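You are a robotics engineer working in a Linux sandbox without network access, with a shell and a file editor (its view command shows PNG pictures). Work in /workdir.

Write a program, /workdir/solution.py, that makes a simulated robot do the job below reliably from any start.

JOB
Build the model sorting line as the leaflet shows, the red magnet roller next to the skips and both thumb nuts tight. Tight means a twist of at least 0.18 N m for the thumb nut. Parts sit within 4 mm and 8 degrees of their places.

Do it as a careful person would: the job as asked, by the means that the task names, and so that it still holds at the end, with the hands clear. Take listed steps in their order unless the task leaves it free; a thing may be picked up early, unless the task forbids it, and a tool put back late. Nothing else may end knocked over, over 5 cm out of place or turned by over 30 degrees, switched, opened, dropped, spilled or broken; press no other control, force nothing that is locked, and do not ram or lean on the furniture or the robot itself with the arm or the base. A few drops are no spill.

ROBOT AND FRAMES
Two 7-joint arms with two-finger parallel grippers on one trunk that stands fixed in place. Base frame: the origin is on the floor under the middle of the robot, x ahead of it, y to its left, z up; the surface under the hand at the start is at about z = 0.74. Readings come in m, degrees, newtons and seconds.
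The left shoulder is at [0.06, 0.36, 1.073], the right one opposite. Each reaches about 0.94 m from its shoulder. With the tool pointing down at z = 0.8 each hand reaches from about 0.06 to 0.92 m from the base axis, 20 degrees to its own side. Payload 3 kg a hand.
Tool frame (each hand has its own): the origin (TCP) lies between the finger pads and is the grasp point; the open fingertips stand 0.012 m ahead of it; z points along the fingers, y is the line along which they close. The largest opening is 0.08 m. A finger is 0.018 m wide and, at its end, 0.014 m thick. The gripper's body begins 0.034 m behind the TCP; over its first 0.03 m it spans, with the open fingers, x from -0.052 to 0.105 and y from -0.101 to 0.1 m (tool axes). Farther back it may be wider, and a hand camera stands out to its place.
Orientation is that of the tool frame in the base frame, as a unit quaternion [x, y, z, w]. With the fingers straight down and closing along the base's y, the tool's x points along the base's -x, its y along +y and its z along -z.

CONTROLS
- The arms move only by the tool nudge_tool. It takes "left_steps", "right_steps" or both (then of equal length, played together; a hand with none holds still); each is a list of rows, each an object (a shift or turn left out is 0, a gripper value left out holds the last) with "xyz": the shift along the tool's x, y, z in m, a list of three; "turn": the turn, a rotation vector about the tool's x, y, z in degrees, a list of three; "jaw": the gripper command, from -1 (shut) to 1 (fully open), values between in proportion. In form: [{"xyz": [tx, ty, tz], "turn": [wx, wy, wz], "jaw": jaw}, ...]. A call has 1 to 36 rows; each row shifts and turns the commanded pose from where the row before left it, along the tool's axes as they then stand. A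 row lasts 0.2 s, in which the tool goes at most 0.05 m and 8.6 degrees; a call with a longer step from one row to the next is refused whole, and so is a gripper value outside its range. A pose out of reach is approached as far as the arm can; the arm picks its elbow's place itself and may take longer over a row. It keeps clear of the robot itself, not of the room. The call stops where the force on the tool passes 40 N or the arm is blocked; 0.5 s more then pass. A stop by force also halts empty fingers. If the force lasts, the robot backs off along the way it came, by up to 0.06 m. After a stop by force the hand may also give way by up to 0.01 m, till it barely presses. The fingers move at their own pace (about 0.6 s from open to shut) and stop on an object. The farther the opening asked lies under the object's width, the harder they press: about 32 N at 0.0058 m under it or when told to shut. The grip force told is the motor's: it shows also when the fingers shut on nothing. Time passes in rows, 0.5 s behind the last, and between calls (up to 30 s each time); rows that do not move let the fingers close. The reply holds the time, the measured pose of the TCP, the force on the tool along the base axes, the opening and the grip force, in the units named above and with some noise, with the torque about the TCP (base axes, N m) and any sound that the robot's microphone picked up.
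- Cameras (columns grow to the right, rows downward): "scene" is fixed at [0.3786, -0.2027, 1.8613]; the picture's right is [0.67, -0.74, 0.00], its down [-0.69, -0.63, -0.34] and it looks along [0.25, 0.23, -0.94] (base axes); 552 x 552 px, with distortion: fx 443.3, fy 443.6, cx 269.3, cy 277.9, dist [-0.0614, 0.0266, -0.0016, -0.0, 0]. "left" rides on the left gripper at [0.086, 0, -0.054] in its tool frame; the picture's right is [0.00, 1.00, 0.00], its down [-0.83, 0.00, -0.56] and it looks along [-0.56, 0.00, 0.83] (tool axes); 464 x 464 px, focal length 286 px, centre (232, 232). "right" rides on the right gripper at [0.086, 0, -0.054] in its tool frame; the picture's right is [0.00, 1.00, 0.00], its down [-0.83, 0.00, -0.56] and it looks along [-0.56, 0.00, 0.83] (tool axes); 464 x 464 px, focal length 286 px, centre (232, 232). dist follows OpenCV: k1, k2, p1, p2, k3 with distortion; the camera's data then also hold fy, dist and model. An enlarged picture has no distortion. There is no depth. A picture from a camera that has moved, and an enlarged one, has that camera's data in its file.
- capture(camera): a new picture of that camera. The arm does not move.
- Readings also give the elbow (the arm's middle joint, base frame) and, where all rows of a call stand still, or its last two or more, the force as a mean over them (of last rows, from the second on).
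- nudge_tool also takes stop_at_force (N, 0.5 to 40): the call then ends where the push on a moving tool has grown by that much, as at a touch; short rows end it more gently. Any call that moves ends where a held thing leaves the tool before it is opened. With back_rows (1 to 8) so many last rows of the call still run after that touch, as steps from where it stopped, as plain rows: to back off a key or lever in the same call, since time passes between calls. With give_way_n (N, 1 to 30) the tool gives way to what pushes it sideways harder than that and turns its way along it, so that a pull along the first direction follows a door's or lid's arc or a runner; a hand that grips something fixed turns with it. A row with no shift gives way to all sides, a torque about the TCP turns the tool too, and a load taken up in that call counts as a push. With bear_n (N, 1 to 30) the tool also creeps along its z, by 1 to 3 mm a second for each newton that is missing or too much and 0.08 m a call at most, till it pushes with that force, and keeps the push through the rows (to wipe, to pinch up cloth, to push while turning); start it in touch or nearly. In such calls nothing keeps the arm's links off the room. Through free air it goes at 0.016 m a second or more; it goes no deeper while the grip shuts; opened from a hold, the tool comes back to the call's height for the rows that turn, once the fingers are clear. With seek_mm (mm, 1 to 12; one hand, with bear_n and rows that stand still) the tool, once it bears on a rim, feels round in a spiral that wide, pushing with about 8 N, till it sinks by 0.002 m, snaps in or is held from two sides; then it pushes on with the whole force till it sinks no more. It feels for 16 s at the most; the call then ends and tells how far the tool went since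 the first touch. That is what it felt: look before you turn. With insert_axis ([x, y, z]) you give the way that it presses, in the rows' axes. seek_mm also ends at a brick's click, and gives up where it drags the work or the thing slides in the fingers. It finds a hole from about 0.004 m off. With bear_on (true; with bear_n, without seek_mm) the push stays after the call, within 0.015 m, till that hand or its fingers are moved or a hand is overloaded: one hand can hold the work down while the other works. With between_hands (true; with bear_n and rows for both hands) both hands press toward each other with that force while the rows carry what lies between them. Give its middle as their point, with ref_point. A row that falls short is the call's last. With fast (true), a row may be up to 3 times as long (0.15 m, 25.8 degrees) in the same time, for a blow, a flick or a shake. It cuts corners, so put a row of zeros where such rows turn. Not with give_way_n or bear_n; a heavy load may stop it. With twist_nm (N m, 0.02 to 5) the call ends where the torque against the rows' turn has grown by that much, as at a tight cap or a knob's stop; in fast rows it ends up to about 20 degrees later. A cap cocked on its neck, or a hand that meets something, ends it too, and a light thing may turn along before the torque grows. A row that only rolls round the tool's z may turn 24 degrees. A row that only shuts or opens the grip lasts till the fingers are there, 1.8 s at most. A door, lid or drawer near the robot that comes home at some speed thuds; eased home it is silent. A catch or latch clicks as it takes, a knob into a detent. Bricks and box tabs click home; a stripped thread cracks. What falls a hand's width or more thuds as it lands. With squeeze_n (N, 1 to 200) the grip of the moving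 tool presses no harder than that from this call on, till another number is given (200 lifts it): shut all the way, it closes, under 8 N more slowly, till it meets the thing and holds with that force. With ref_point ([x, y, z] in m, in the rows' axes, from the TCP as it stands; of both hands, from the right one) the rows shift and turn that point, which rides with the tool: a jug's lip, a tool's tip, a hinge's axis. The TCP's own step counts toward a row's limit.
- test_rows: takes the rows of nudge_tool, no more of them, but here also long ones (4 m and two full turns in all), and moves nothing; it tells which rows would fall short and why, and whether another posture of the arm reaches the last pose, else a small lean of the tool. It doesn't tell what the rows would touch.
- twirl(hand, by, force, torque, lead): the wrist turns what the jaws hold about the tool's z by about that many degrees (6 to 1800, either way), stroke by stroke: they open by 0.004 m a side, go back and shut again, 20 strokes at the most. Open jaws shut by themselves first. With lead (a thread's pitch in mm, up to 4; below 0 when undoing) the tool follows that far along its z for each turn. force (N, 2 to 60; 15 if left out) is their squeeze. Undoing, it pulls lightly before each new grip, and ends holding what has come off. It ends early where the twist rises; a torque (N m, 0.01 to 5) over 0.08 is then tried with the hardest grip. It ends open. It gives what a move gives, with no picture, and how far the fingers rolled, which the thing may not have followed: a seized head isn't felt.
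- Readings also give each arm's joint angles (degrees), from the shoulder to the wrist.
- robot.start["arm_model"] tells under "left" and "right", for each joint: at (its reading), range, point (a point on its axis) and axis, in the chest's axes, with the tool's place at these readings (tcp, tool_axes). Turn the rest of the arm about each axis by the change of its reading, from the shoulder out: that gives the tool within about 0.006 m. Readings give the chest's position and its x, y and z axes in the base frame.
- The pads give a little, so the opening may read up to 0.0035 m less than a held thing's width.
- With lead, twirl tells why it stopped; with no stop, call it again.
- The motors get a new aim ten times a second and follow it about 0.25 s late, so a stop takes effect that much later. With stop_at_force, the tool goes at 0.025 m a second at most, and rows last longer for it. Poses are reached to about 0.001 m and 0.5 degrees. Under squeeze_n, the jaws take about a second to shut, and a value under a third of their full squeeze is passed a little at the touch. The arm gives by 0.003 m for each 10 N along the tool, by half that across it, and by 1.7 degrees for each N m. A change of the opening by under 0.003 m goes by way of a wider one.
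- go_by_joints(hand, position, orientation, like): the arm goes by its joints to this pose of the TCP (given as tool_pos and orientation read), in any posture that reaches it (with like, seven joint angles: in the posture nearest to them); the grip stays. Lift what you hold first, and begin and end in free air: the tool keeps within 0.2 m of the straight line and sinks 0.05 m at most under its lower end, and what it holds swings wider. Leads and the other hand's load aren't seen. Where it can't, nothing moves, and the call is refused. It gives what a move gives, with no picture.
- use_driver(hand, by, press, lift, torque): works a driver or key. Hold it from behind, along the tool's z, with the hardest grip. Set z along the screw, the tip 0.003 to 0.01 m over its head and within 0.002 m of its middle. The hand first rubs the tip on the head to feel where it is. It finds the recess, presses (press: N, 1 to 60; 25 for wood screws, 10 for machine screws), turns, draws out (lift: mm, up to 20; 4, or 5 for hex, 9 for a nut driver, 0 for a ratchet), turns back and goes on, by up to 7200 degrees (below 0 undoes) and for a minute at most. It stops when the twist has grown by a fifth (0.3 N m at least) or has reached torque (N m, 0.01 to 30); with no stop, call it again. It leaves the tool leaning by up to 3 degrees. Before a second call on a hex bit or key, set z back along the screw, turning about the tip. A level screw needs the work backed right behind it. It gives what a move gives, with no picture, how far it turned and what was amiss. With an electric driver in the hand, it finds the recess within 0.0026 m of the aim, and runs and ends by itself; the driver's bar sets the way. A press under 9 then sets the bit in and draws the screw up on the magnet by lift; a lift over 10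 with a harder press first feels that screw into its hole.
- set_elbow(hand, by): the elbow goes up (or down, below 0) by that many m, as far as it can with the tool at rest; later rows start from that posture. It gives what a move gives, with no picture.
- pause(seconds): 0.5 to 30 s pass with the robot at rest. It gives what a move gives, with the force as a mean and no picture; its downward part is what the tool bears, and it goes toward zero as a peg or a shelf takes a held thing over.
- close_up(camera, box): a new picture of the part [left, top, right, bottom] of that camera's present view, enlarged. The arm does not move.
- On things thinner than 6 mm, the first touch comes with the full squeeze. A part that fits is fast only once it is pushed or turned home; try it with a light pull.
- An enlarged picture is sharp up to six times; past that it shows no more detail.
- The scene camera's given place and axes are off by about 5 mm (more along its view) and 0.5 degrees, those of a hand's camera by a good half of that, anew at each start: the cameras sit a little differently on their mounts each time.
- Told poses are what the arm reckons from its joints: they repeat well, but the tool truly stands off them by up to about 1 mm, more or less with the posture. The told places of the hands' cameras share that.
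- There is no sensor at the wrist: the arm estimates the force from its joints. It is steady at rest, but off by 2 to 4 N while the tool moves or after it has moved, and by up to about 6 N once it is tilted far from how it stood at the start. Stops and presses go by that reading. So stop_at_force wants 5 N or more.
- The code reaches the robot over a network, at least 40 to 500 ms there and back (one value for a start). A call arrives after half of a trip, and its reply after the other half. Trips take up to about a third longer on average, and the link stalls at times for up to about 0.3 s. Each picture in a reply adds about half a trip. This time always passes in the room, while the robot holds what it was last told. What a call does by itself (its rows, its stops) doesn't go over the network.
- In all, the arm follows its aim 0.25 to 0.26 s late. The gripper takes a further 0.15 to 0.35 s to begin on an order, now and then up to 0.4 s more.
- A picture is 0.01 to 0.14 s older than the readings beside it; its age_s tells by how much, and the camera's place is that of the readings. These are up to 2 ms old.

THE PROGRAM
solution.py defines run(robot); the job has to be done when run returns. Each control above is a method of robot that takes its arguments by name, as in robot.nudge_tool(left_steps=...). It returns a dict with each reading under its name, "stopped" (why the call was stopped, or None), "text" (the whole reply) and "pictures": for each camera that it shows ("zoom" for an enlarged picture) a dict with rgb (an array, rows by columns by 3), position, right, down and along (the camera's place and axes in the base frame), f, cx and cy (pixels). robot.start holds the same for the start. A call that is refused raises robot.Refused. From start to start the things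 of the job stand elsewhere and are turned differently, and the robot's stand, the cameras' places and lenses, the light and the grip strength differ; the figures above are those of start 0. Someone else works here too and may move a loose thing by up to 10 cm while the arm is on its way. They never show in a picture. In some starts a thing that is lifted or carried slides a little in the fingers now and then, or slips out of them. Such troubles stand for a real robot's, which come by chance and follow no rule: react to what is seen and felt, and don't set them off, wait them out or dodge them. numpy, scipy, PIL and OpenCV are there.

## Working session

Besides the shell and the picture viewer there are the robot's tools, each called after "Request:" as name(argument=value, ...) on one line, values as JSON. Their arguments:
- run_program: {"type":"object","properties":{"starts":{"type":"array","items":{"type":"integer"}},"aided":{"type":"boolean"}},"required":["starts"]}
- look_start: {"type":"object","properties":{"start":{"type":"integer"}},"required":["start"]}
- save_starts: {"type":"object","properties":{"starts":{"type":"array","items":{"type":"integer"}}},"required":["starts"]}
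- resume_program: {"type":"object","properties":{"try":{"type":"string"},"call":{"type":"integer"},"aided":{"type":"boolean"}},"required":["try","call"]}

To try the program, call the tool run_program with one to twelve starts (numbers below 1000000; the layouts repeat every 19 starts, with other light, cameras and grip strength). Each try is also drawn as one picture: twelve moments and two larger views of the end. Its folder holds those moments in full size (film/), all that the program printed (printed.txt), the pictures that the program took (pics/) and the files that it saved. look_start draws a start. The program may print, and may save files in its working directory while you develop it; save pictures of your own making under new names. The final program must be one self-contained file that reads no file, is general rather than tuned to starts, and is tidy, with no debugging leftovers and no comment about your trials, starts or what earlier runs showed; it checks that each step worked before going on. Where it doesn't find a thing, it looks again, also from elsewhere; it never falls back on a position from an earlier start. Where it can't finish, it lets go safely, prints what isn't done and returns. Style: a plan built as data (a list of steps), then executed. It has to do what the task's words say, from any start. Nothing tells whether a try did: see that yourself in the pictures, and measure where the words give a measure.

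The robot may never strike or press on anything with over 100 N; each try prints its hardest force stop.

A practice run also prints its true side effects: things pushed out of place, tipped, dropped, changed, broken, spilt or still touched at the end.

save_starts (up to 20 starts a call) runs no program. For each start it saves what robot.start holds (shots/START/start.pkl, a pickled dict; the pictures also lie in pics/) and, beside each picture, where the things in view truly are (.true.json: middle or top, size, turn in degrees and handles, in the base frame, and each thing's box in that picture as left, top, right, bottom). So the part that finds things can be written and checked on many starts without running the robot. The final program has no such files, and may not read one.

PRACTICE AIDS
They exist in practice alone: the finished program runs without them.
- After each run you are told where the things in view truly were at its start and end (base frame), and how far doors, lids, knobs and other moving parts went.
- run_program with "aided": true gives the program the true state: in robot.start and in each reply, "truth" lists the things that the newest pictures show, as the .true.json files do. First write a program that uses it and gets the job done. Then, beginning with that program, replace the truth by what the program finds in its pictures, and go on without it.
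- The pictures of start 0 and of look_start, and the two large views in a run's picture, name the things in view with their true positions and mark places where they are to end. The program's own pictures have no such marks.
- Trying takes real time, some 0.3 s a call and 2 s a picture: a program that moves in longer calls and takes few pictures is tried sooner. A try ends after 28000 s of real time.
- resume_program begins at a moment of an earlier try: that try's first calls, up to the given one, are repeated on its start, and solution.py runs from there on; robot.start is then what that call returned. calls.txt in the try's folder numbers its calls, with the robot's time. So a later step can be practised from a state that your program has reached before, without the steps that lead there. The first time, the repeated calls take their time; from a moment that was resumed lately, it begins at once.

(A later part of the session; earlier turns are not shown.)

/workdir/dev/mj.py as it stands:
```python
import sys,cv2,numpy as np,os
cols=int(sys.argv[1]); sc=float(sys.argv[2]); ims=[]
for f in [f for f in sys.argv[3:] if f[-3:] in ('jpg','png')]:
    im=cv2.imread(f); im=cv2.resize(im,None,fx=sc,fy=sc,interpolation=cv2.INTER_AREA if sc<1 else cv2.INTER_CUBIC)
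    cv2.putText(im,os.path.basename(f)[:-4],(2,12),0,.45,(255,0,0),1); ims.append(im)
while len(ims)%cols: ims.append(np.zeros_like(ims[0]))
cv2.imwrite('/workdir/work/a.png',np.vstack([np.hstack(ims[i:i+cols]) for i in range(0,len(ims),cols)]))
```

View /workdir/work/a.png

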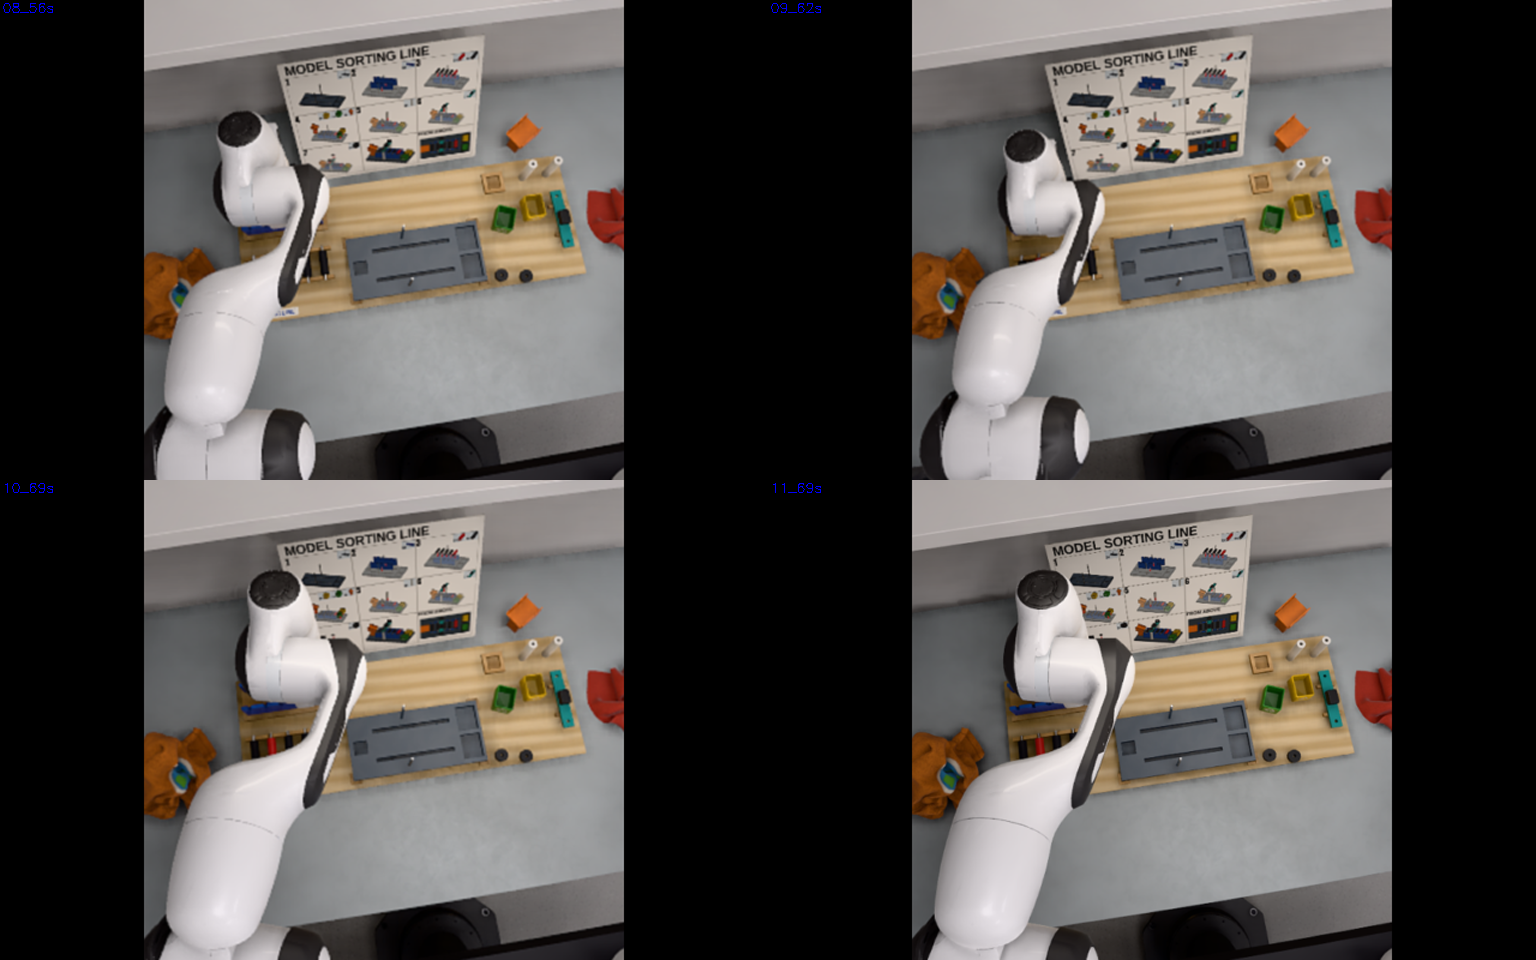

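```bash
cd /workdir && grep -B12 -A4 "not seen in notch" runs/022_start43/log.txt | cut -c1-190; echo; grep -B9 -A8 "not seen in notch" runs/022_start44/log.txt | cut -c1-190; echo; grep -h "sight black\|sight thumb" runs/022_*/log.txt | awk '{printf "%s ", $NF} END {print ""}'; grep -h "sight thumb" runs/022_*/log.txt;  python3 dev/mj.py 4 0.8 runs/022_start43/dbg/*_166_sight.jpg runs/022_start44/dbg/*_144_sight.jpg $(ls runs/022_start38/dbg/*_sight.jpg | tail -2) $(ls runs/022_start45/dbg/*_sight.jpg | tail -2) $(ls runs/022_start45/dbg/*_sight.jpg | sed -n '5,6p')
```

```text
[138]   move 1 calls off [-0.33  0.02  0.03] [ 0.17 -0.19 -0.28]
[139]   glide off [ 0.47 -0.49  2.63] [-0.06  0.27 -0.39] dF [-0.1  1.8  5.1] 
[144] sight black roller off [ 0.51 -0.72  0.98] 0.4 support 0.72
[144] TAKE left black roller [ 23.58 252.59  -1.84] grasp [0.  0.  3.5] x [-1.  0.  0.] z [ 0.  0. -1.] cpu 41 real 380 sim 246.7
[147] examine black roller change [ 0.17 -0.38  0.5   0.    0.14 -0.03] support 0.91
[150]   glide off [-0.12 -0.41  0.21] [ 0.34 -0.16 -0.24] dF [-1.  -0.9 -0.3] 
[154] held black roller change(tool) [-0.2   0.05 -0.08 -0.02  0.09 -0.15] support 0.93 opening 0.0184
[157] held black roller change(tool) [-0.06 -0.    0.01 -0.    0.01  0.01] support 0.73 opening 0.0184
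[158] base [ 0.66 -1.26  0.01 -0.12 -0.04  0.14] support 0.77
[160]   move 1 calls off [-0.64 -0.5  -0.3 ] [-0.13 -0.05  0.  ]
[161]   glide off [0.46 0.2  2.3 ] [ 0.12 -0.08 -0.11] dF [-1.3 -0.9  3.7] 
[166] sight black roller off [ 1.03  0.18 -0.08] 0.7 support 0.46
[166] SETBACK the black roller is not seen in notch 4 from the skips
[170] scan right 1.1s 2 pics 
[191] scan right 0.9s 2 pics 
[216] scan right 0.7s 2 pics 
[225] scan right 0.8s 4 pics 

[126]   glide off [ 0.    0.08 -0.38] [0.23 0.19 0.4 ] dF [2.2 0.1 2.2] 
[130] held black roller change(tool) [-0.07 -0.11 -0.55  0.06 -0.41  0.38] support 0.92 opening 0.0186
[133] held black roller change(tool) [ 0.08  0.01 -0.09 -0.01  0.18 -0.06] support 0.84 opening 0.0186
[134] base [ 1.13 -0.75 -0.07 -0.02 -0.07 -0.52] support 0.54
[136]   move 1 calls off [0.23 0.19 0.35] [ 0.03 -0.15  0.03]
[137]   glide off [ 0.63 -0.01 11.55] [0.14 0.19 0.03] dF [-2.3  0.6  2.4] stopped in row 5 
[138]   press {} [-0.3 -0.2 -1.1] [ 1.2 -1.4  7. ] 
[139]   press {'seek_mm': 3} [-2.2 -1.  -8.2] [-0.2  1.1  1.8]  it sank and bears again, or is held fro
[144] sight black roller off [-2.53 -1.16  1.22] 0.9 support 0.73
[144] SETBACK the black roller is not seen in notch 3 from the skips
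[144] TAKE right black roller [ 24.5  250.78  -1.71] grasp [6.  0.  3.5] x [1. 0. 0.] z [ 0.  0. -1.] cpu 44 real 376 sim 226.4
[147] examine black roller change [-0.4  -0.36  0.03 -0.    0.46  0.38] support 0.99
[150]   glide off [ 0.2   0.22 -0.29] [0.   0.14 0.09] dF [ 0.8  0.5 -2.2] 
[154] held black roller change(tool) [ 0.07 -0.15 -0.4   0.1   0.03 -0.02] support 0.93 opening 0.0186
[154] SETBACK the black roller sits wrong in the fingers
[154] SETBACK the black roller sits wrong in the fingers
[154] SETBACK the black roller sits wrong in the fingers
[154] SETBACK the black roller sits wrong in the fingers

0.61 0.52 0.55 0.73 0.97 0.47 0.66 0.78 0.57 0.67 0.65 0.73 0.64 0.73 0.74 0.81 0.68 0.72 0.46 0.61 0.73 0.67 0.65 0.55 0.75 1.0 0.45 0.85 0.82 0.52 0.76 0.63 0.68 
[374] sight thumb nut off [0.13 0.83 0.5 ] 0.5 support 0.97
[396] sight thumb nut off [-0.45  0.07 -0.01] 0.6 support 0.47
[349] sight thumb nut off [ 0.29 -0.07  0.01] 0.7 support 1.0
[371] sight thumb nut off [ 0.3  -0.29  0.51] 0.6 support 0.45
```

View /workdir/work/a.png

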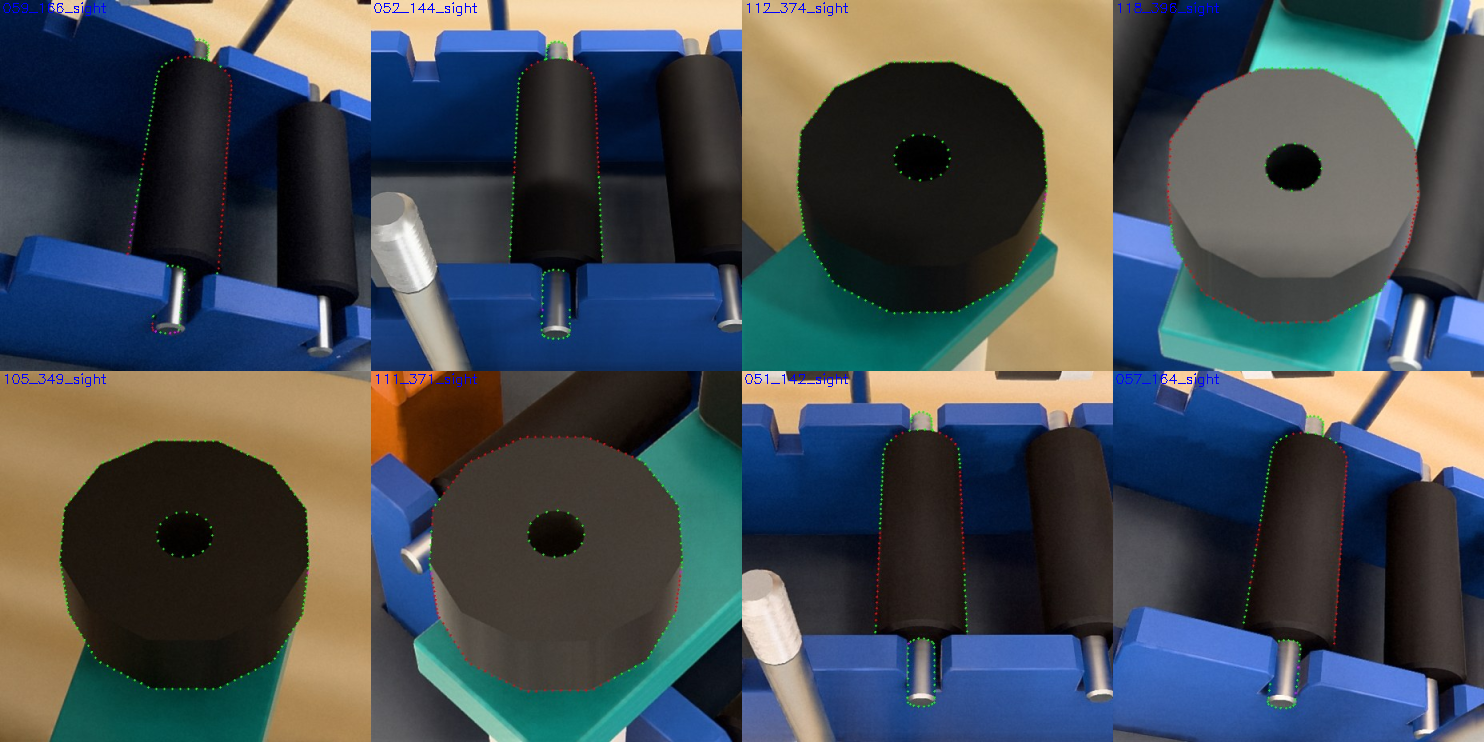

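```bash
cd /workdir && grep -h "\] base" runs/022_*/log.txt | awk '{printf "%s ", $NF} END {print ""}'; grep "\] base" runs/022_*/log.txt | awk '$NF<0.72' | cut -c1-100; python3 dev/mj.py 4 0.8 runs/022_start44/dbg/*_134_base.jpg runs/022_start43/dbg/*_158_base.jpg $(grep "\] base" runs/022_start{38,45,39}/log.txt | awk '$NF<0.72' | head -2 | sed -E 's/(.*)log.txt:\[([0-9]+)\].*/\1dbg\/*_\2_base.jpg/')
```

```text
0.94 0.93 0.95 0.86 0.87 0.75 0.58 0.64 0.87 0.95 0.81 0.68 0.95 0.86 0.91 0.88 0.95 0.89 0.8 0.92 0.94 0.96 0.88 0.87 0.74 0.69 0.82 0.88 0.76 0.95 0.91 0.97 0.82 0.9 0.71 0.7 0.74 0.82 0.83 0.84 0.96 0.94 0.92 0.88 0.84 0.88 0.87 0.91 0.87 0.95 0.97 0.94 0.94 0.84 0.95 0.81 0.74 0.86 0.97 0.92 0.96 0.82 0.89 0.84 0.7 0.77 0.87 0.8 0.83 0.79 0.78 0.79 0.96 0.92 0.95 0.85 0.84 0.73 0.54 0.95 0.91 0.98 0.87 0.87 0.8 0.63 0.79 0.85 0.93 0.82 0.95 0.91 0.86 0.94 0.97 0.81 0.97 0.93 0.97 0.88 0.96 0.81 0.66 0.74 0.91 0.98 0.92 0.94 0.91 0.95 0.86 0.85 0.76 0.56 0.72 0.96 0.92 0.89 
runs/022_start38/log.txt:[135] base [-1.94  0.07 -0.95  0.09 -0.01  0.58] support 0.58
runs/022_start38/log.txt:[157] base [ 0.14 -0.94 -0.01  0.02  0.03 -0.04] support 0.64
runs/022_start38/log.txt:[248] base [ 0.17 -0.29 -0.15  0.01  0.09  0.05] support 0.68
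runs/022_start39/log.txt:[134] base [ 1.86 -0.75 -0.35 -0.05 -0.02  0.05] support 0.69
runs/022_start40/log.txt:[122] base [ 0.36  0.81 -0.01 -0.02  0.04 -0.14] support 0.71
runs/022_start40/log.txt:[144] base [ 1.56 -0.59 -0.87 -0.03 -0.08 -0.12] support 0.7
runs/022_start43/log.txt:[136] base [ 1.2  -0.71 -0.38  0.   -0.01  0.14] support 0.7
runs/022_start44/log.txt:[134] base [ 1.13 -0.75 -0.07 -0.02 -0.07 -0.52] support 0.54
runs/022_start45/log.txt:[134] base [ 0.44 -0.89  0.03  0.01  0.03  0.17] support 0.63
runs/022_start46/log.txt:[139] base [-0.6   0.09  0.06 -0.04 -0.03  0.03] support 0.66
runs/022_start48/log.txt:[133] base [ 1.28 -0.47 -0.14  0.03 -0.07 -0.08] support 0.56
```

View /workdir/work/a.png

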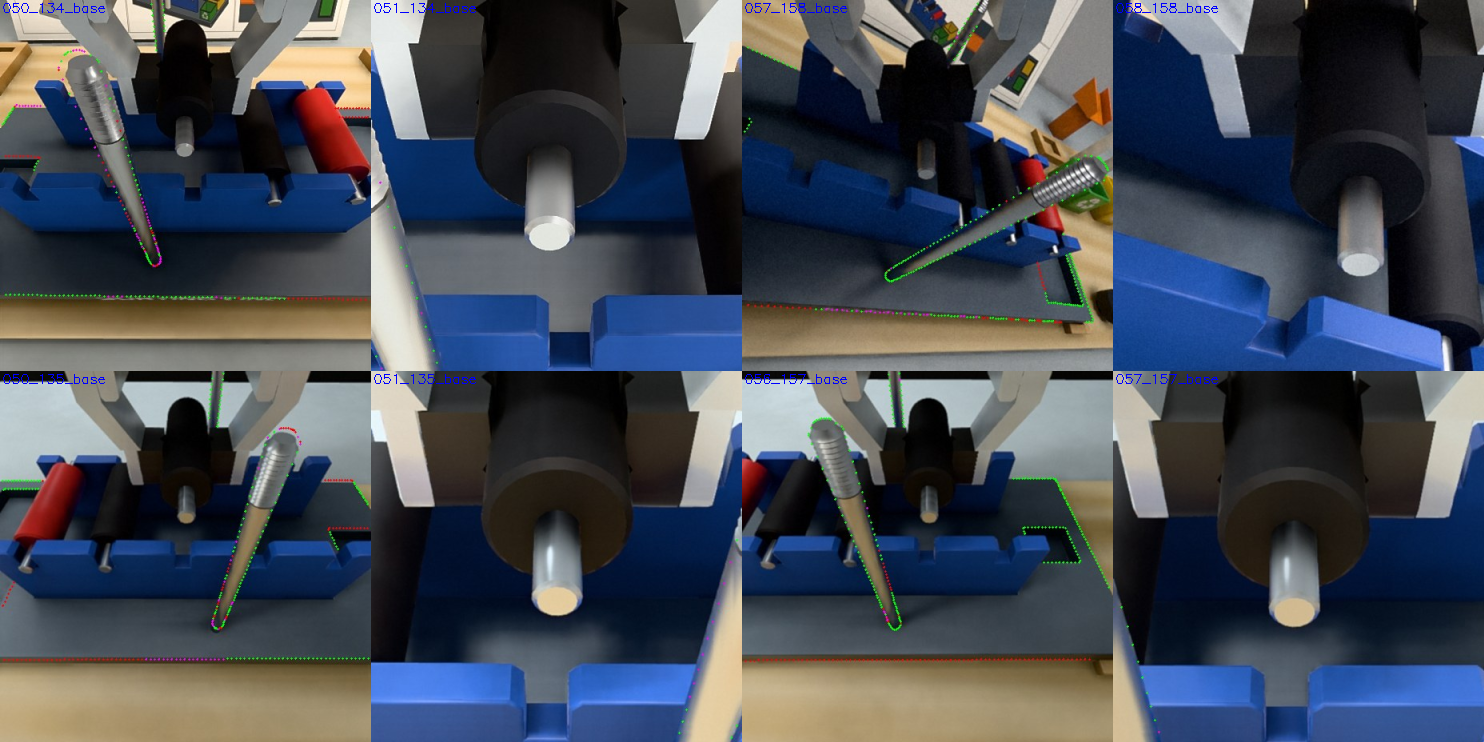

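```bash
cd /workdir && wc -l src/*.py dev/*.py && cat src/00_head.py src/10_geometry.py src/20_shapes.py
```

```text
    17 src/00_head.py
   235 src/10_geometry.py
   194 src/20_shapes.py
   265 src/30_vision.py
   249 src/40_arm.py
   188 src/50_bench.py
   118 src/60_planner.py
   271 src/70_job.py
    93 dev/ba.py
     8 dev/ba1.py
    26 dev/ba2.py
    18 dev/ba3.py
    21 dev/ba4.py
    14 dev/ba5.py
    20 dev/col.py
    39 dev/dv.py
     4 dev/ed.py
   128 dev/hooks.py
     9 dev/hv.py
    18 dev/m0.py
     7 dev/mj.py
    18 dev/mkdata.py
    14 dev/mont.py
    30 dev/ortho.py
    13 dev/r_data.py
     4 dev/r_survey.py
     8 dev/r_x.py
    10 dev/t_a.py
    18 dev/t_base.py
    33 dev/t_cal2.py
    17 dev/t_calib.py
    17 dev/t_dbg.py
    40 dev/t_det.py
    12 dev/t_plan.py
    20 dev/t_re.py
    23 dev/t_scan.py
    13 dev/t_show.py
    41 dev/x1.py
    63 dev/xlib.py
  2336 total
"""Builds the model sorting line.

Each part is found by fitting its shape to the hand cameras' pictures, taken with a grasp that
suits both where it lies and where it goes, measured again in the fingers, and set into its
place under a force limit. The order of work is the leaflet's, listed in PLAN.
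"""

import functools
import itertools
from typing import NamedTuple

import cv2
import numpy as np
from scipy.optimize import least_squares
from scipy.spatial import ConvexHull, cKDTree
from scipy.spatial.transform import Rotation

# ---------------------------------------------------------------------------
# Geometry
# ---------------------------------------------------------------------------

MM = 0.001
X, Y, Z = np.eye(3)


def pose(position=(0, 0, 0), rotation=None):
    """A rigid motion as a 4 x 4 matrix."""
    result = np.eye(4)
    result[:3, 3] = position
    if rotation is not None:
        result[:3, :3] = rotation
    return result


def shift(x=0.0, y=0.0, z=0.0):
    """A translation given in mm."""
    return pose(np.array([x, y, z]) * MM)


def turn(axis, degrees):
    return pose(rotation=Rotation.from_rotvec(unit(axis) * np.radians(degrees)).as_matrix())


def inverse(motion):
    return pose(-motion[:3, :3].T @ motion[:3, 3], motion[:3, :3].T)


def moved(motion, points):
    return np.asarray(points) @ motion[:3, :3].T + motion[:3, 3]


def from_twist(twist):
    return pose(twist[:3], Rotation.from_rotvec(twist[3:]).as_matrix())


def to_twist(motion):
    return np.r_[motion[:3, 3], Rotation.from_matrix(motion[:3, :3]).as_rotvec()]


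def unit(vectors):
    vectors = np.asarray(vectors, float)
    return vectors / np.maximum(np.linalg.norm(vectors, axis=-1, keepdims=True), 1e-12)


def angle_between(a, b):
    return float(np.degrees(np.arccos(np.clip(unit(a) @ unit(b), -1, 1))))


def gap(a, b):
    """Distance (m) and turn (degrees) between two poses."""
    twist = to_twist(inverse(a) @ b)
    return float(np.linalg.norm(twist[:3])), float(np.degrees(np.linalg.norm(twist[3:])))


def turned_about(motion, rotation, centre=None):
    """The pose after a base-frame rotation about a point, by default its own origin."""
    centre = motion[:3, 3] if centre is None else centre
    return pose(centre) @ rotation @ pose(-centre) @ motion


def aligning(a, b):
    """The smallest rotation that takes direction a to direction b."""
    axis = np.cross(a, b)
    if np.linalg.norm(axis) < 1e-9:
        axis = np.cross(a, X if abs(unit(a)[0]) < 0.9 else Y)
    return turn(axis, angle_between(a, b))


def lifted(motion, mm):
    return shift(z=mm) @ motion


def wrapped(degrees):
    return (degrees + 180) % 360 - 180


def ramp(values, zero, one):
    return np.clip((values - zero) / (one - zero), 0, 1)


def firmness(mm, degrees, frame=np.eye(4)):
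    """The inverse covariance of a pose that may be off so far along and about the axes of a frame on it."""
    back = inverse(frame)
    carry = np.kron(np.eye(2), back[:3, :3])
    carry[:3, 3:] = np.cross(back[:3, 3], back[:3, :3].T).T
    carry /= np.r_[np.broadcast_to(mm, 3) * MM, np.radians(np.broadcast_to(degrees, 3))][:, None]
    return carry.T @ carry


class Solid:
    """A convex piece of a thing, made from corner points given in mm."""

    def __init__(self, corners, paint=None):
        corners = np.asarray(corners, float) * MM
        hull = ConvexHull(corners)
        self.paint = paint
        self.corners = corners[hull.vertices]
        self.planes = hull.equations[np.unique(hull.equations.round(5), axis=0, return_index=True)[1]]
        self.triangles = corners[hull.simplices]
        self.edges = []
        for face, neighbours in enumerate(hull.neighbors):
            for opposite, other in enumerate(neighbours):
                normals = hull.equations[[face, other], :3]
                if other > face and normals[0] @ normals[1] < 0.99999:
                    self.edges.append((*corners[np.delete(hull.simplices[face], opposite)], *normals))

    def blocks(self, eye, points):
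        """Which of the straight lines from the eye to the points pass through the solid."""
        near = self.planes[:, :3] @ eye + self.planes[:, 3]
        far = points @ self.planes[:, :3].T + self.planes[:, 3]
        with np.errstate(divide="ignore", invalid="ignore"):
            crossing = near / (near - far)
        enter = np.where(near > 0, np.where(far < 0, crossing, 2), 0).max(axis=1)
        leave = np.where((near <= 0) & (far > 0), crossing, 1).min(axis=1)
        return enter < leave

    def skin(self):
        """Points that cover the surface."""
        patches, spacing = [], 3 * MM
        for triangle in self.triangles:
            sides = np.linalg.norm(triangle - np.roll(triangle, 1, axis=0), axis=1)
            a, b, apex = np.roll(triangle, 1 - sides.argmin(), axis=0)
            for level in np.linspace(0, 1, int(sides.max() / spacing) + 2):
                across = np.linspace(0, 1, int(sides.min() * level / spacing) + 2)[:, None]
                patches.append(apex + level * (a + across * (b - a) - apex))
        points = np.vstack([self.corners] + patches)
        return points[np.unique(np.round(points / (0.7 * spacing)).astype(int), axis=0, return_index=True)[1]]


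def box(xs, ys, zs, paint=None, radius=0.0):
    """A box between the given limits, its edges rounded by the radius."""
    ball = unit([d for d in itertools.product((0, 0.4, 1), repeat=3) if max(d) == 1]) if radius else np.zeros((1, 3))
    corners = []
    for sides in itertools.product((0, 1), repeat=3):
        outward = np.array(sides) * 2 - 1
        corner = np.array([sorted(limits)[side] for limits, side in zip((xs, ys, zs), sides)])
        corners.append(corner + (ball - 1) * outward * radius)
    return Solid(np.vstack(corners), paint)


def extruded(outline, axis, limits, paint=None):
    """A convex outline in the two other axes, drawn out along one axis."""
    return Solid([np.insert(np.array(point, float), axis, limit) for point in outline for limit in limits], paint)


def circle(radius, centre=(0, 0), sides=32):
    angles = np.arange(sides) * 2 * np.pi / sides
    return np.c_[np.cos(angles), np.sin(angles)] * radius + centre


def rectangle(xs, ys):
    return np.array([(xs[0], ys[0]), (xs[1], ys[0]), (xs[1], ys[1]), (xs[0], ys[1])], float)


def lathed(profile, axis=2, centre=(0, 0), paint=None, sides=32):
    """A convex body of revolution from (radius, height) pairs."""
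    return Solid([np.insert(point, axis, height) for radius, height in profile
                  for point in circle(radius, centre, sides)], paint)


class Shape:
    """A thing's solids, and sample points on the edges that a camera can find.

    Outline samples lie between two faces of a painted solid. Rim samples lie round an
    opening (outline, height, facing up or down) whose inside looks darker than its face.
    Steps are edges (two ends, two normals) behind which the same paint lies in shade.
    A hollow thing has a body of its own, which the fingers have to keep clear of.
    """

    def __init__(self, solids, openings=(), body=None, steps=(), spacing=1.5 * MM):
        self.solids, self.body = solids, body or solids
        self.corners = np.vstack([solid.corners for solid in solids])
        self.centre = (self.corners.min(axis=0) + self.corners.max(axis=0)) / 2
        self.radius = np.linalg.norm(self.corners - self.centre, axis=1).max()
        edges = [(*edge, solid.paint) for solid in solids if solid.paint for edge in solid.edges]
        edges += [(*edge, "step") for edge in steps]
        for outline, height, facing in openings:
            points = np.c_[outline, np.full(len(outline), height)] * MM
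            for a, b in zip(points, np.roll(points, -1, axis=0)):
                edges.append((a, b, Z * facing, unit(np.cross(b - a, Z)), "rim"))
        rows, paints = [], []
        for a, b, first, second, paint in edges:
            length = np.linalg.norm(b - a)
            count = max(1, round(length / spacing))
            for fraction in (np.arange(count) + 0.5) / count:
                rows.append(np.r_[a + fraction * (b - a), (b - a) / length, first, second, length / count])
                paints.append(paint)
        rows = np.array(rows).reshape(-1, 13)
        self.points, self.tangents, self.first, self.second = np.split(rows[:, :12], 4, axis=1)
        self.lengths, self.paints = rows[:, 12], np.array(paints)

    def blocks(self, eye, points, paint=None):
        hit = np.zeros(len(points), bool)
        rays = points - eye
        along = np.clip((self.centre - eye) @ rays.T / (rays * rays).sum(axis=1), 0, 1)
        close = np.linalg.norm(eye + along[:, None] * rays - self.centre, axis=1) < self.radius
        if close.any():
            for solid in self.solids:
                if paint is None or solid.paint == paint:
                    hit[close] |= solid.blocks(eye, points[close])
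        return hit


class Obstacles:
    """Placed shapes that a moving one is to keep clear of."""

    def __init__(self, items):
        solids = [(solid, place) for shape, place in items for solid in shape.body]
        self.planes = [solid.planes @ inverse(place) for solid, place in solids]
        corners = [moved(place, solid.corners) for solid, place in solids]
        self.low = np.array([points.min(axis=0) for points in corners]).reshape(-1, 3)
        self.high = np.array([points.max(axis=0) for points in corners]).reshape(-1, 3)

    def clearance(self, items, enough):
        """The least gap (m) to the placed shapes, counted up to enough."""
        least = enough
        for solid, place in ((solid, place) for shape, place in items for solid in shape.body):
            corners = moved(place, solid.corners)
            near = (self.low < corners.max(axis=0) + least) & (self.high > corners.min(axis=0) - least)
            near = np.flatnonzero(near.all(axis=1))
            skin = moved(place, solid.skin) if len(near) else None
            for index in near:
                points = skin[((skin > self.low[index] - least) & (skin < self.high[index] + least)).all(axis=1)]
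                if len(points):
                    planes = self.planes[index]
                    least = min(least, (points @ planes[:, :3].T + planes[:, 3]).max(axis=1).min())
                if least <= 0:
                    return 0.0
        return least


# ---------------------------------------------------------------------------
# The gripper and the kit (sizes in mm)
# ---------------------------------------------------------------------------

COLOURS = {
    "blue": (22, 52, 112), "teal": (10, 125, 120), "green": (45, 120, 30), "yellow": (200, 155, 10),
    "orange": (215, 105, 12), "red": (190, 35, 25), "black": (30, 30, 30), "white": (180, 166, 147),
    "slate": (80, 87, 92), "wood": (194, 160, 109),
}

DOWN = np.diag([-1.0, 1.0, -1.0, 1.0])
NOMINAL_MOUNT = shift(86, 0, -53.7) @ turn(Y, -34.22) @ turn(Z, 90)
WIDEST = 80 * MM

PAD_SIDE = [(side * x, z) for side in (-1, 1) for x, z in ((9, -5), (9, 8), (8.4, 10.1), (7, 11.5), (5, 12))]
OPEN_PADS = Shape([extruded(PAD_SIDE, 1, (side * 40, side * 49.5), "black") for side in (-1, 1)], spacing=0.7 * MM)
SHANK = Solid([(x, y, z) for half, ys, z in ((9.5, (8, 14), -4), (10.5, (13, 25.5), -25), (10.5, (13, 25.5), -35))
               for x in (-half, half) for y in ys])
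FINGER = Shape([extruded(PAD_SIDE, 1, (0, 14)), SHANK])
HAND = Shape([
    box((-20, 20), (-103, 103), (-108, -34)),
    box((-52, -20), (-17, 17), (-81, -43)),
    extruded([(110, -67), (95, -46), (72, -61), (87, -82)], 1, (-13, 13)),
    extruded([(20, -102), (20, -90), (80, -66), (84, -76)], 1, (-5, 5)),
    box((-45, 45), (-105, 105), (-152, -105)),
    lathed([(46, -105), (65, -150), (65, -290)], sides=12),
])


def fingers(tool, opening):
    return [(FINGER, tool @ turn(Z, side) @ pose(Y * opening / 2)) for side in (0, 180)]


# The base's own frame lies in the middle of its top, with y toward the chute's end.
SLOT_X, SLOT_Y, SKIP_X, SKIP_Y, CHUTE_Y, STUD_X, STUD_Y = 34, 7, 33, -125, 129, 56, 25
RECESS, STUD_TOP, BOARD_TOP, TABLE_TOP = 10, 107.7, -15, -23
NOTCH_PITCH, NOTCH_FLOOR, FRAME_TOP, PILLAR_TOP, BRIDGE_TOP = 36, 45, 56, 85, 8
SIDES = (1, -1)

RECESSES = {(0, CHUTE_Y): (15.55, 15.55), **{(side * SLOT_X, SLOT_Y): (4.5, 90.6) for side in SIDES},
            **{(side * SKIP_X, SKIP_Y): (28, 23) for side in SIDES}}


@functools.cache
def base_shape(filled=()):
    """The base, without the rims of the recesses that are filled."""
    studs = [lathed([(3, 0), (3, STUD_TOP - 1.5), (1.7, STUD_TOP)], centre=(side * STUD_X, STUD_Y), paint="steel", sides=24)
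             for side in SIDES]
    rims = [(rectangle((-a, a), (-b, b)) + centre, 0, 1) for centre, (a, b) in RECESSES.items() if centre not in filled]
    return Shape([box((-72, 72), (-155, 155), (BOARD_TOP, 0), "slate"), *studs], rims, spacing=2.5 * MM)


BASE = base_shape()

# The kit's board holds the base between stops, so its holders have fixed places in that frame.
TABLE = Shape([box((-450, 450), (-800, 800), (TABLE_TOP - 30, TABLE_TOP))])
BOARD = Shape([box((-91, 210), (-393, 407), (TABLE_TOP, BOARD_TOP))])
HOLDERS = Shape(
    [box(xs, ys, (BOARD_TOP, top)) for xs, ys, top in (
        ((106, 195), (193, 391), -3), ((-12, -4), (190, 393), 0), ((54, 62), (190, 393), 0),
        ((136, 187), (-243, -192), -5), ((6, 14), (-382, -338), -7), ((76, 84), (-382, -338), -7))]
    + [box((x * 50, x * 81), (y * 135, y * 164), (BOARD_TOP, -7)) for x in SIDES for y in SIDES])
LABEL = Shape([box((-83, -65), (284, 393), (BOARD_TOP, BOARD_TOP + 0.2))])
LEAFLET = Shape([extruded([(228, TABLE_TOP), (228, -18), (262, 0), (385, 245), (440, TABLE_TOP)], 1, (-160, 235))])


class Grasp(NamedTuple):
    tool: np.ndarray  # the tool's pose in the part's frame
    width: float
    cost: float


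def pinches(points, closing, width, approach=-Z, cost=0.0, pitches=(0, 12, 25, 38, 47)):
    """Grasps at the points, either way round and pitched about the line on which the fingers close."""
    axes = np.c_[np.cross(closing, approach), closing, approach]
    return [Grasp(pose(np.array(point) * MM, axes) @ turn(Z, flip) @ shift(z=4) @ turn(Y, pitch) @ shift(z=-4),
                  width * MM, cost + abs(pitch) / 40)
            for point in points for flip in (0, 180) for pitch in sorted({*pitches, *(-p for p in pitches)})]


def turns(axis, count, centre=(0, 0, 0)):
    return [shift(*centre) @ turn(axis, 360 * k / count) @ inverse(shift(*centre)) for k in range(count)]


class Kind:
    """A kind of part: how it looks, may lie and may be held.

    Twins are the motions that leave it looking the same, rests the directions in its own
    frame that may point up, and spindle is the axis of a round part.
    """

    def __init__(self, name, shape, twins, rests, grasps, spindle=None):
        self.name, self.shape, self.twins, self.grasps, self.spindle = name, shape, np.array(twins), grasps, spindle
        self.paint = shape.solids[0].paint
        self.rests = [unit(up) for up in rests]

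    def resting(self, attitude, spot):
        """The part's pose, turned so, with its middle over the spot and its lowest point as high."""
        middle, lowest = moved(attitude, self.shape.centre), moved(attitude, self.shape.corners)[:, 2].min()
        return pose(spot - np.r_[middle[:2], lowest]) @ attitude

    def off_rest(self, place):
        """By how many degrees a pose is tilted from the nearest way of lying."""
        ups = np.vstack([self.twins[:, :3, :3] @ up for up in self.rests])
        return angle_between(ups[np.argmax(ups @ place[2, :3])], place[2, :3])

    def righted(self, place):
        """The same pose; a round part that is lying is rolled so that its z or y faces up."""
        if self.spindle is None or abs(place[2, :3] @ self.spindle) > 0.9:
            return place
        up = place[2, :3] - self.spindle * (place[2, :3] @ self.spindle)
        return place @ aligning(Y if self.spindle @ Z else Z, up)

    def nearest_twin(self, place, aim):
        """The twin of the aim that lies closest to a pose."""
        twins = aim @ self.twins
        aim = twins[np.einsum("kij,ij->k", twins[:, :3, :3], place[:3, :3]).argmax()]
        if self.spindle is not None:
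            aim = aim @ from_twist(np.r_[0, 0, 0, self.spindle * (to_twist(inverse(aim) @ place)[3:] @ self.spindle)])
        return aim

    def off_seat(self, place, seat):
        """How far (m) and by how many degrees a pose is from a seat."""
        seat = self.nearest_twin(place, seat)
        return np.linalg.norm(moved(place, self.shape.centre) - moved(seat, self.shape.centre)), gap(place, seat)[1]


def frame_shape():
    cuts = [-90] + [k * NOTCH_PITCH + side * 3.75 for k in range(-2, 3) for side in (-1, 1)] + [90]
    teeth = []
    for a, b in zip(cuts[::2], cuts[1::2]):
        tops = [(y - np.sign(y - (a + b) / 2) * 1.9 * (abs(y) < 90), FRAME_TOP) for y in (a, b)]
        outline = tops + [(y, z) for y in (a, b) for z in (NOTCH_FLOOR - 1, FRAME_TOP - 2.5)]
        teeth.append(extruded(outline, 0, (-3.85, 3.85), "blue"))
    steps = [(a * (0.7, 1, 1), b * (0.7, 1, 1), *normals) for tooth in teeth for a, b, *normals in tooth.edges
             if a[0] != b[0] and a[2] > (FRAME_TOP - 3) * MM and abs(a[1]) < 85 * MM]
    return Shape([box((-3.85, 3.85), (-90, 90), (0, NOTCH_FLOOR), "blue")] + teeth, steps=steps, spacing=1 * MM)


def roller(name, paint):
    drum = lathed([(9.1, -28), (10, -27.1), (10, 27.1), (9.1, 28)], 0, paint=paint)
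    axles = [lathed([(2.8, side * 28), (2.8, side * 41)], 0, paint="steel", sides=16) for side in SIDES]
    grasps = pinches([(0, 0, 3.5), (6, 0, 3.5)], Y, 20, pitches=(0, 12)) + pinches([(-6, 0, 3.5)], Y, 20, pitches=(0, 12))
    return Kind(name, Shape([drum] + axles), [a @ b for a in turns(X, 36) for b in turns(Z, 2)], [Z], grasps, X)


def skip(name, paint):
    levels = ((25.2, 20.4, 2.6, 0), (26.75, 21.9, 4.2, 1.6), (27.1, 22, 4.2, 39.3), (26.4, 21.3, 3.5, 40))
    hull = Solid([(*(point + np.sign(point.round(6)) * (a - radius, b - radius)), z) for a, b, radius, z in levels
                  for point in moved(turn(Z, 9), np.c_[circle(radius, sides=20), np.zeros(20)])[:, :2]], paint)
    walls = ([box((side * 24.2, side * 27), (-22, 22), (0, 40)) for side in SIDES]
             + [box((-27, 27), (side * 19.3, side * 22), (0, 40)) for side in SIDES] + [box((-27, 27), (-22, 22), (0, 3))])
    grasps = (pinches([(0, 0, 36)], Y, 44) + pinches([(0, 0, 36)], X, 54)
              + pinches([(0, 20.65, 37)], Y, 2.7, cost=0.3, pitches=(0, 12, 25))
              + pinches([(25.6, 0, 37)], X, 2.8, cost=0.3, pitches=(0, 12, 25)))
    return Kind(name, Shape([hull], [(rectangle((-24.2, 24.2), (-19.3, 19.3)), 40, 1)], walls),
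                turns(Z, 2), [Z, X, Y, -Z], grasps)


BASE_PLATE = Kind("base", BASE, turns(Z, 1), [Z], [])
FRAME = Kind("side frame", frame_shape(), turns(Z, 2), [Z, X],
             [grasp for y in (18, 45, 54, 64) for grasp in pinches([(0, y, 48)], X, 8, cost=y / 200, pitches=(0, 12))])
ROLLER, MAGNET_ROLLER = roller("black roller", "black"), roller("red magnet roller", "red")
YELLOW_SKIP, GREEN_SKIP = skip("yellow skip", "yellow"), skip("green skip", "green")
CHUTE = Kind(
    "feed chute",
    Shape([box((-14.9, 14.9), (-14.9, 14.9), (0, 62.5), "orange", 1),
           extruded([(25.8, 62.3), (25.8, 86), (-29.7, 63.8), (-29.7, 62.3)], 0, (-22, 22), "orange")]
          + [extruded([(25.8, 62.3), (25.8, 98.7), (-29.7, 77), (-29.7, 62.3)], 0, (side * 22, side * 25), "orange")
             for side in SIDES]),
    turns(Z, 1), [Z, (1, 0, 0.16), (-1, 0, 0.16), (0, -1, 0.17), (0, 1, 0.24), (0, 0.39, -1)],
    pinches([(0, 2, 79), (0, 12, 82)], X, 50))
PILLAR = Kind(
    "pillar",
    Shape([lathed([(10, 0), (10, PILLAR_TOP)], paint="white")],
          [(circle(3.5, sides=16), PILLAR_TOP, 1), (circle(3.5, sides=16), 0, -1)]),
    [a @ b for a in turns(Z, 24) for b in turns(X, 2, (0, 0, PILLAR_TOP / 2))], [Z, Y],
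    pinches([(0, 0, 81)], X, 20), Z)
BRIDGE = Kind(
    "camera bridge",
    Shape([box((-70, 70), (-12.9, 12.9), (0, BRIDGE_TOP), "teal"), box((-17, 17), (-12, 12), (BRIDGE_TOP, 26), "black", 3),
           lathed([(7, 0), (7, -4), (6, -5)], paint="black", sides=24)],
          [(circle(3.85, (side * STUD_X, 0), 16), height, facing) for side in SIDES
           for height, facing in ((BRIDGE_TOP, 1), (0, -1))]),
    turns(Z, 2), [Z, Y, -Z],
    pinches([(0, 0, 22)], Y, 24) + pinches([(0, 0, 22)], X, 34))
NUT = Kind(
    "thumb nut",
    Shape([lathed([(15, 4.5), (15, 16)], paint="black", sides=12), lathed([(7, 0), (7, 4.5)], paint="black", sides=24)],
          [(circle(3.35, sides=16), 16, 1), (circle(3.35, sides=16), 0, -1)], spacing=1 * MM),
    turns(Z, 12), [Z, (0.55, 0.15, 0.82), (0.97, 0.26, 0), -Z],
    pinches([(0, 0, 16.5)], turn(Z, 15)[:3, 1], 29) + pinches([(0, 0, 20)], turn(Z, 15)[:3, 1], 29, cost=0.4))
```

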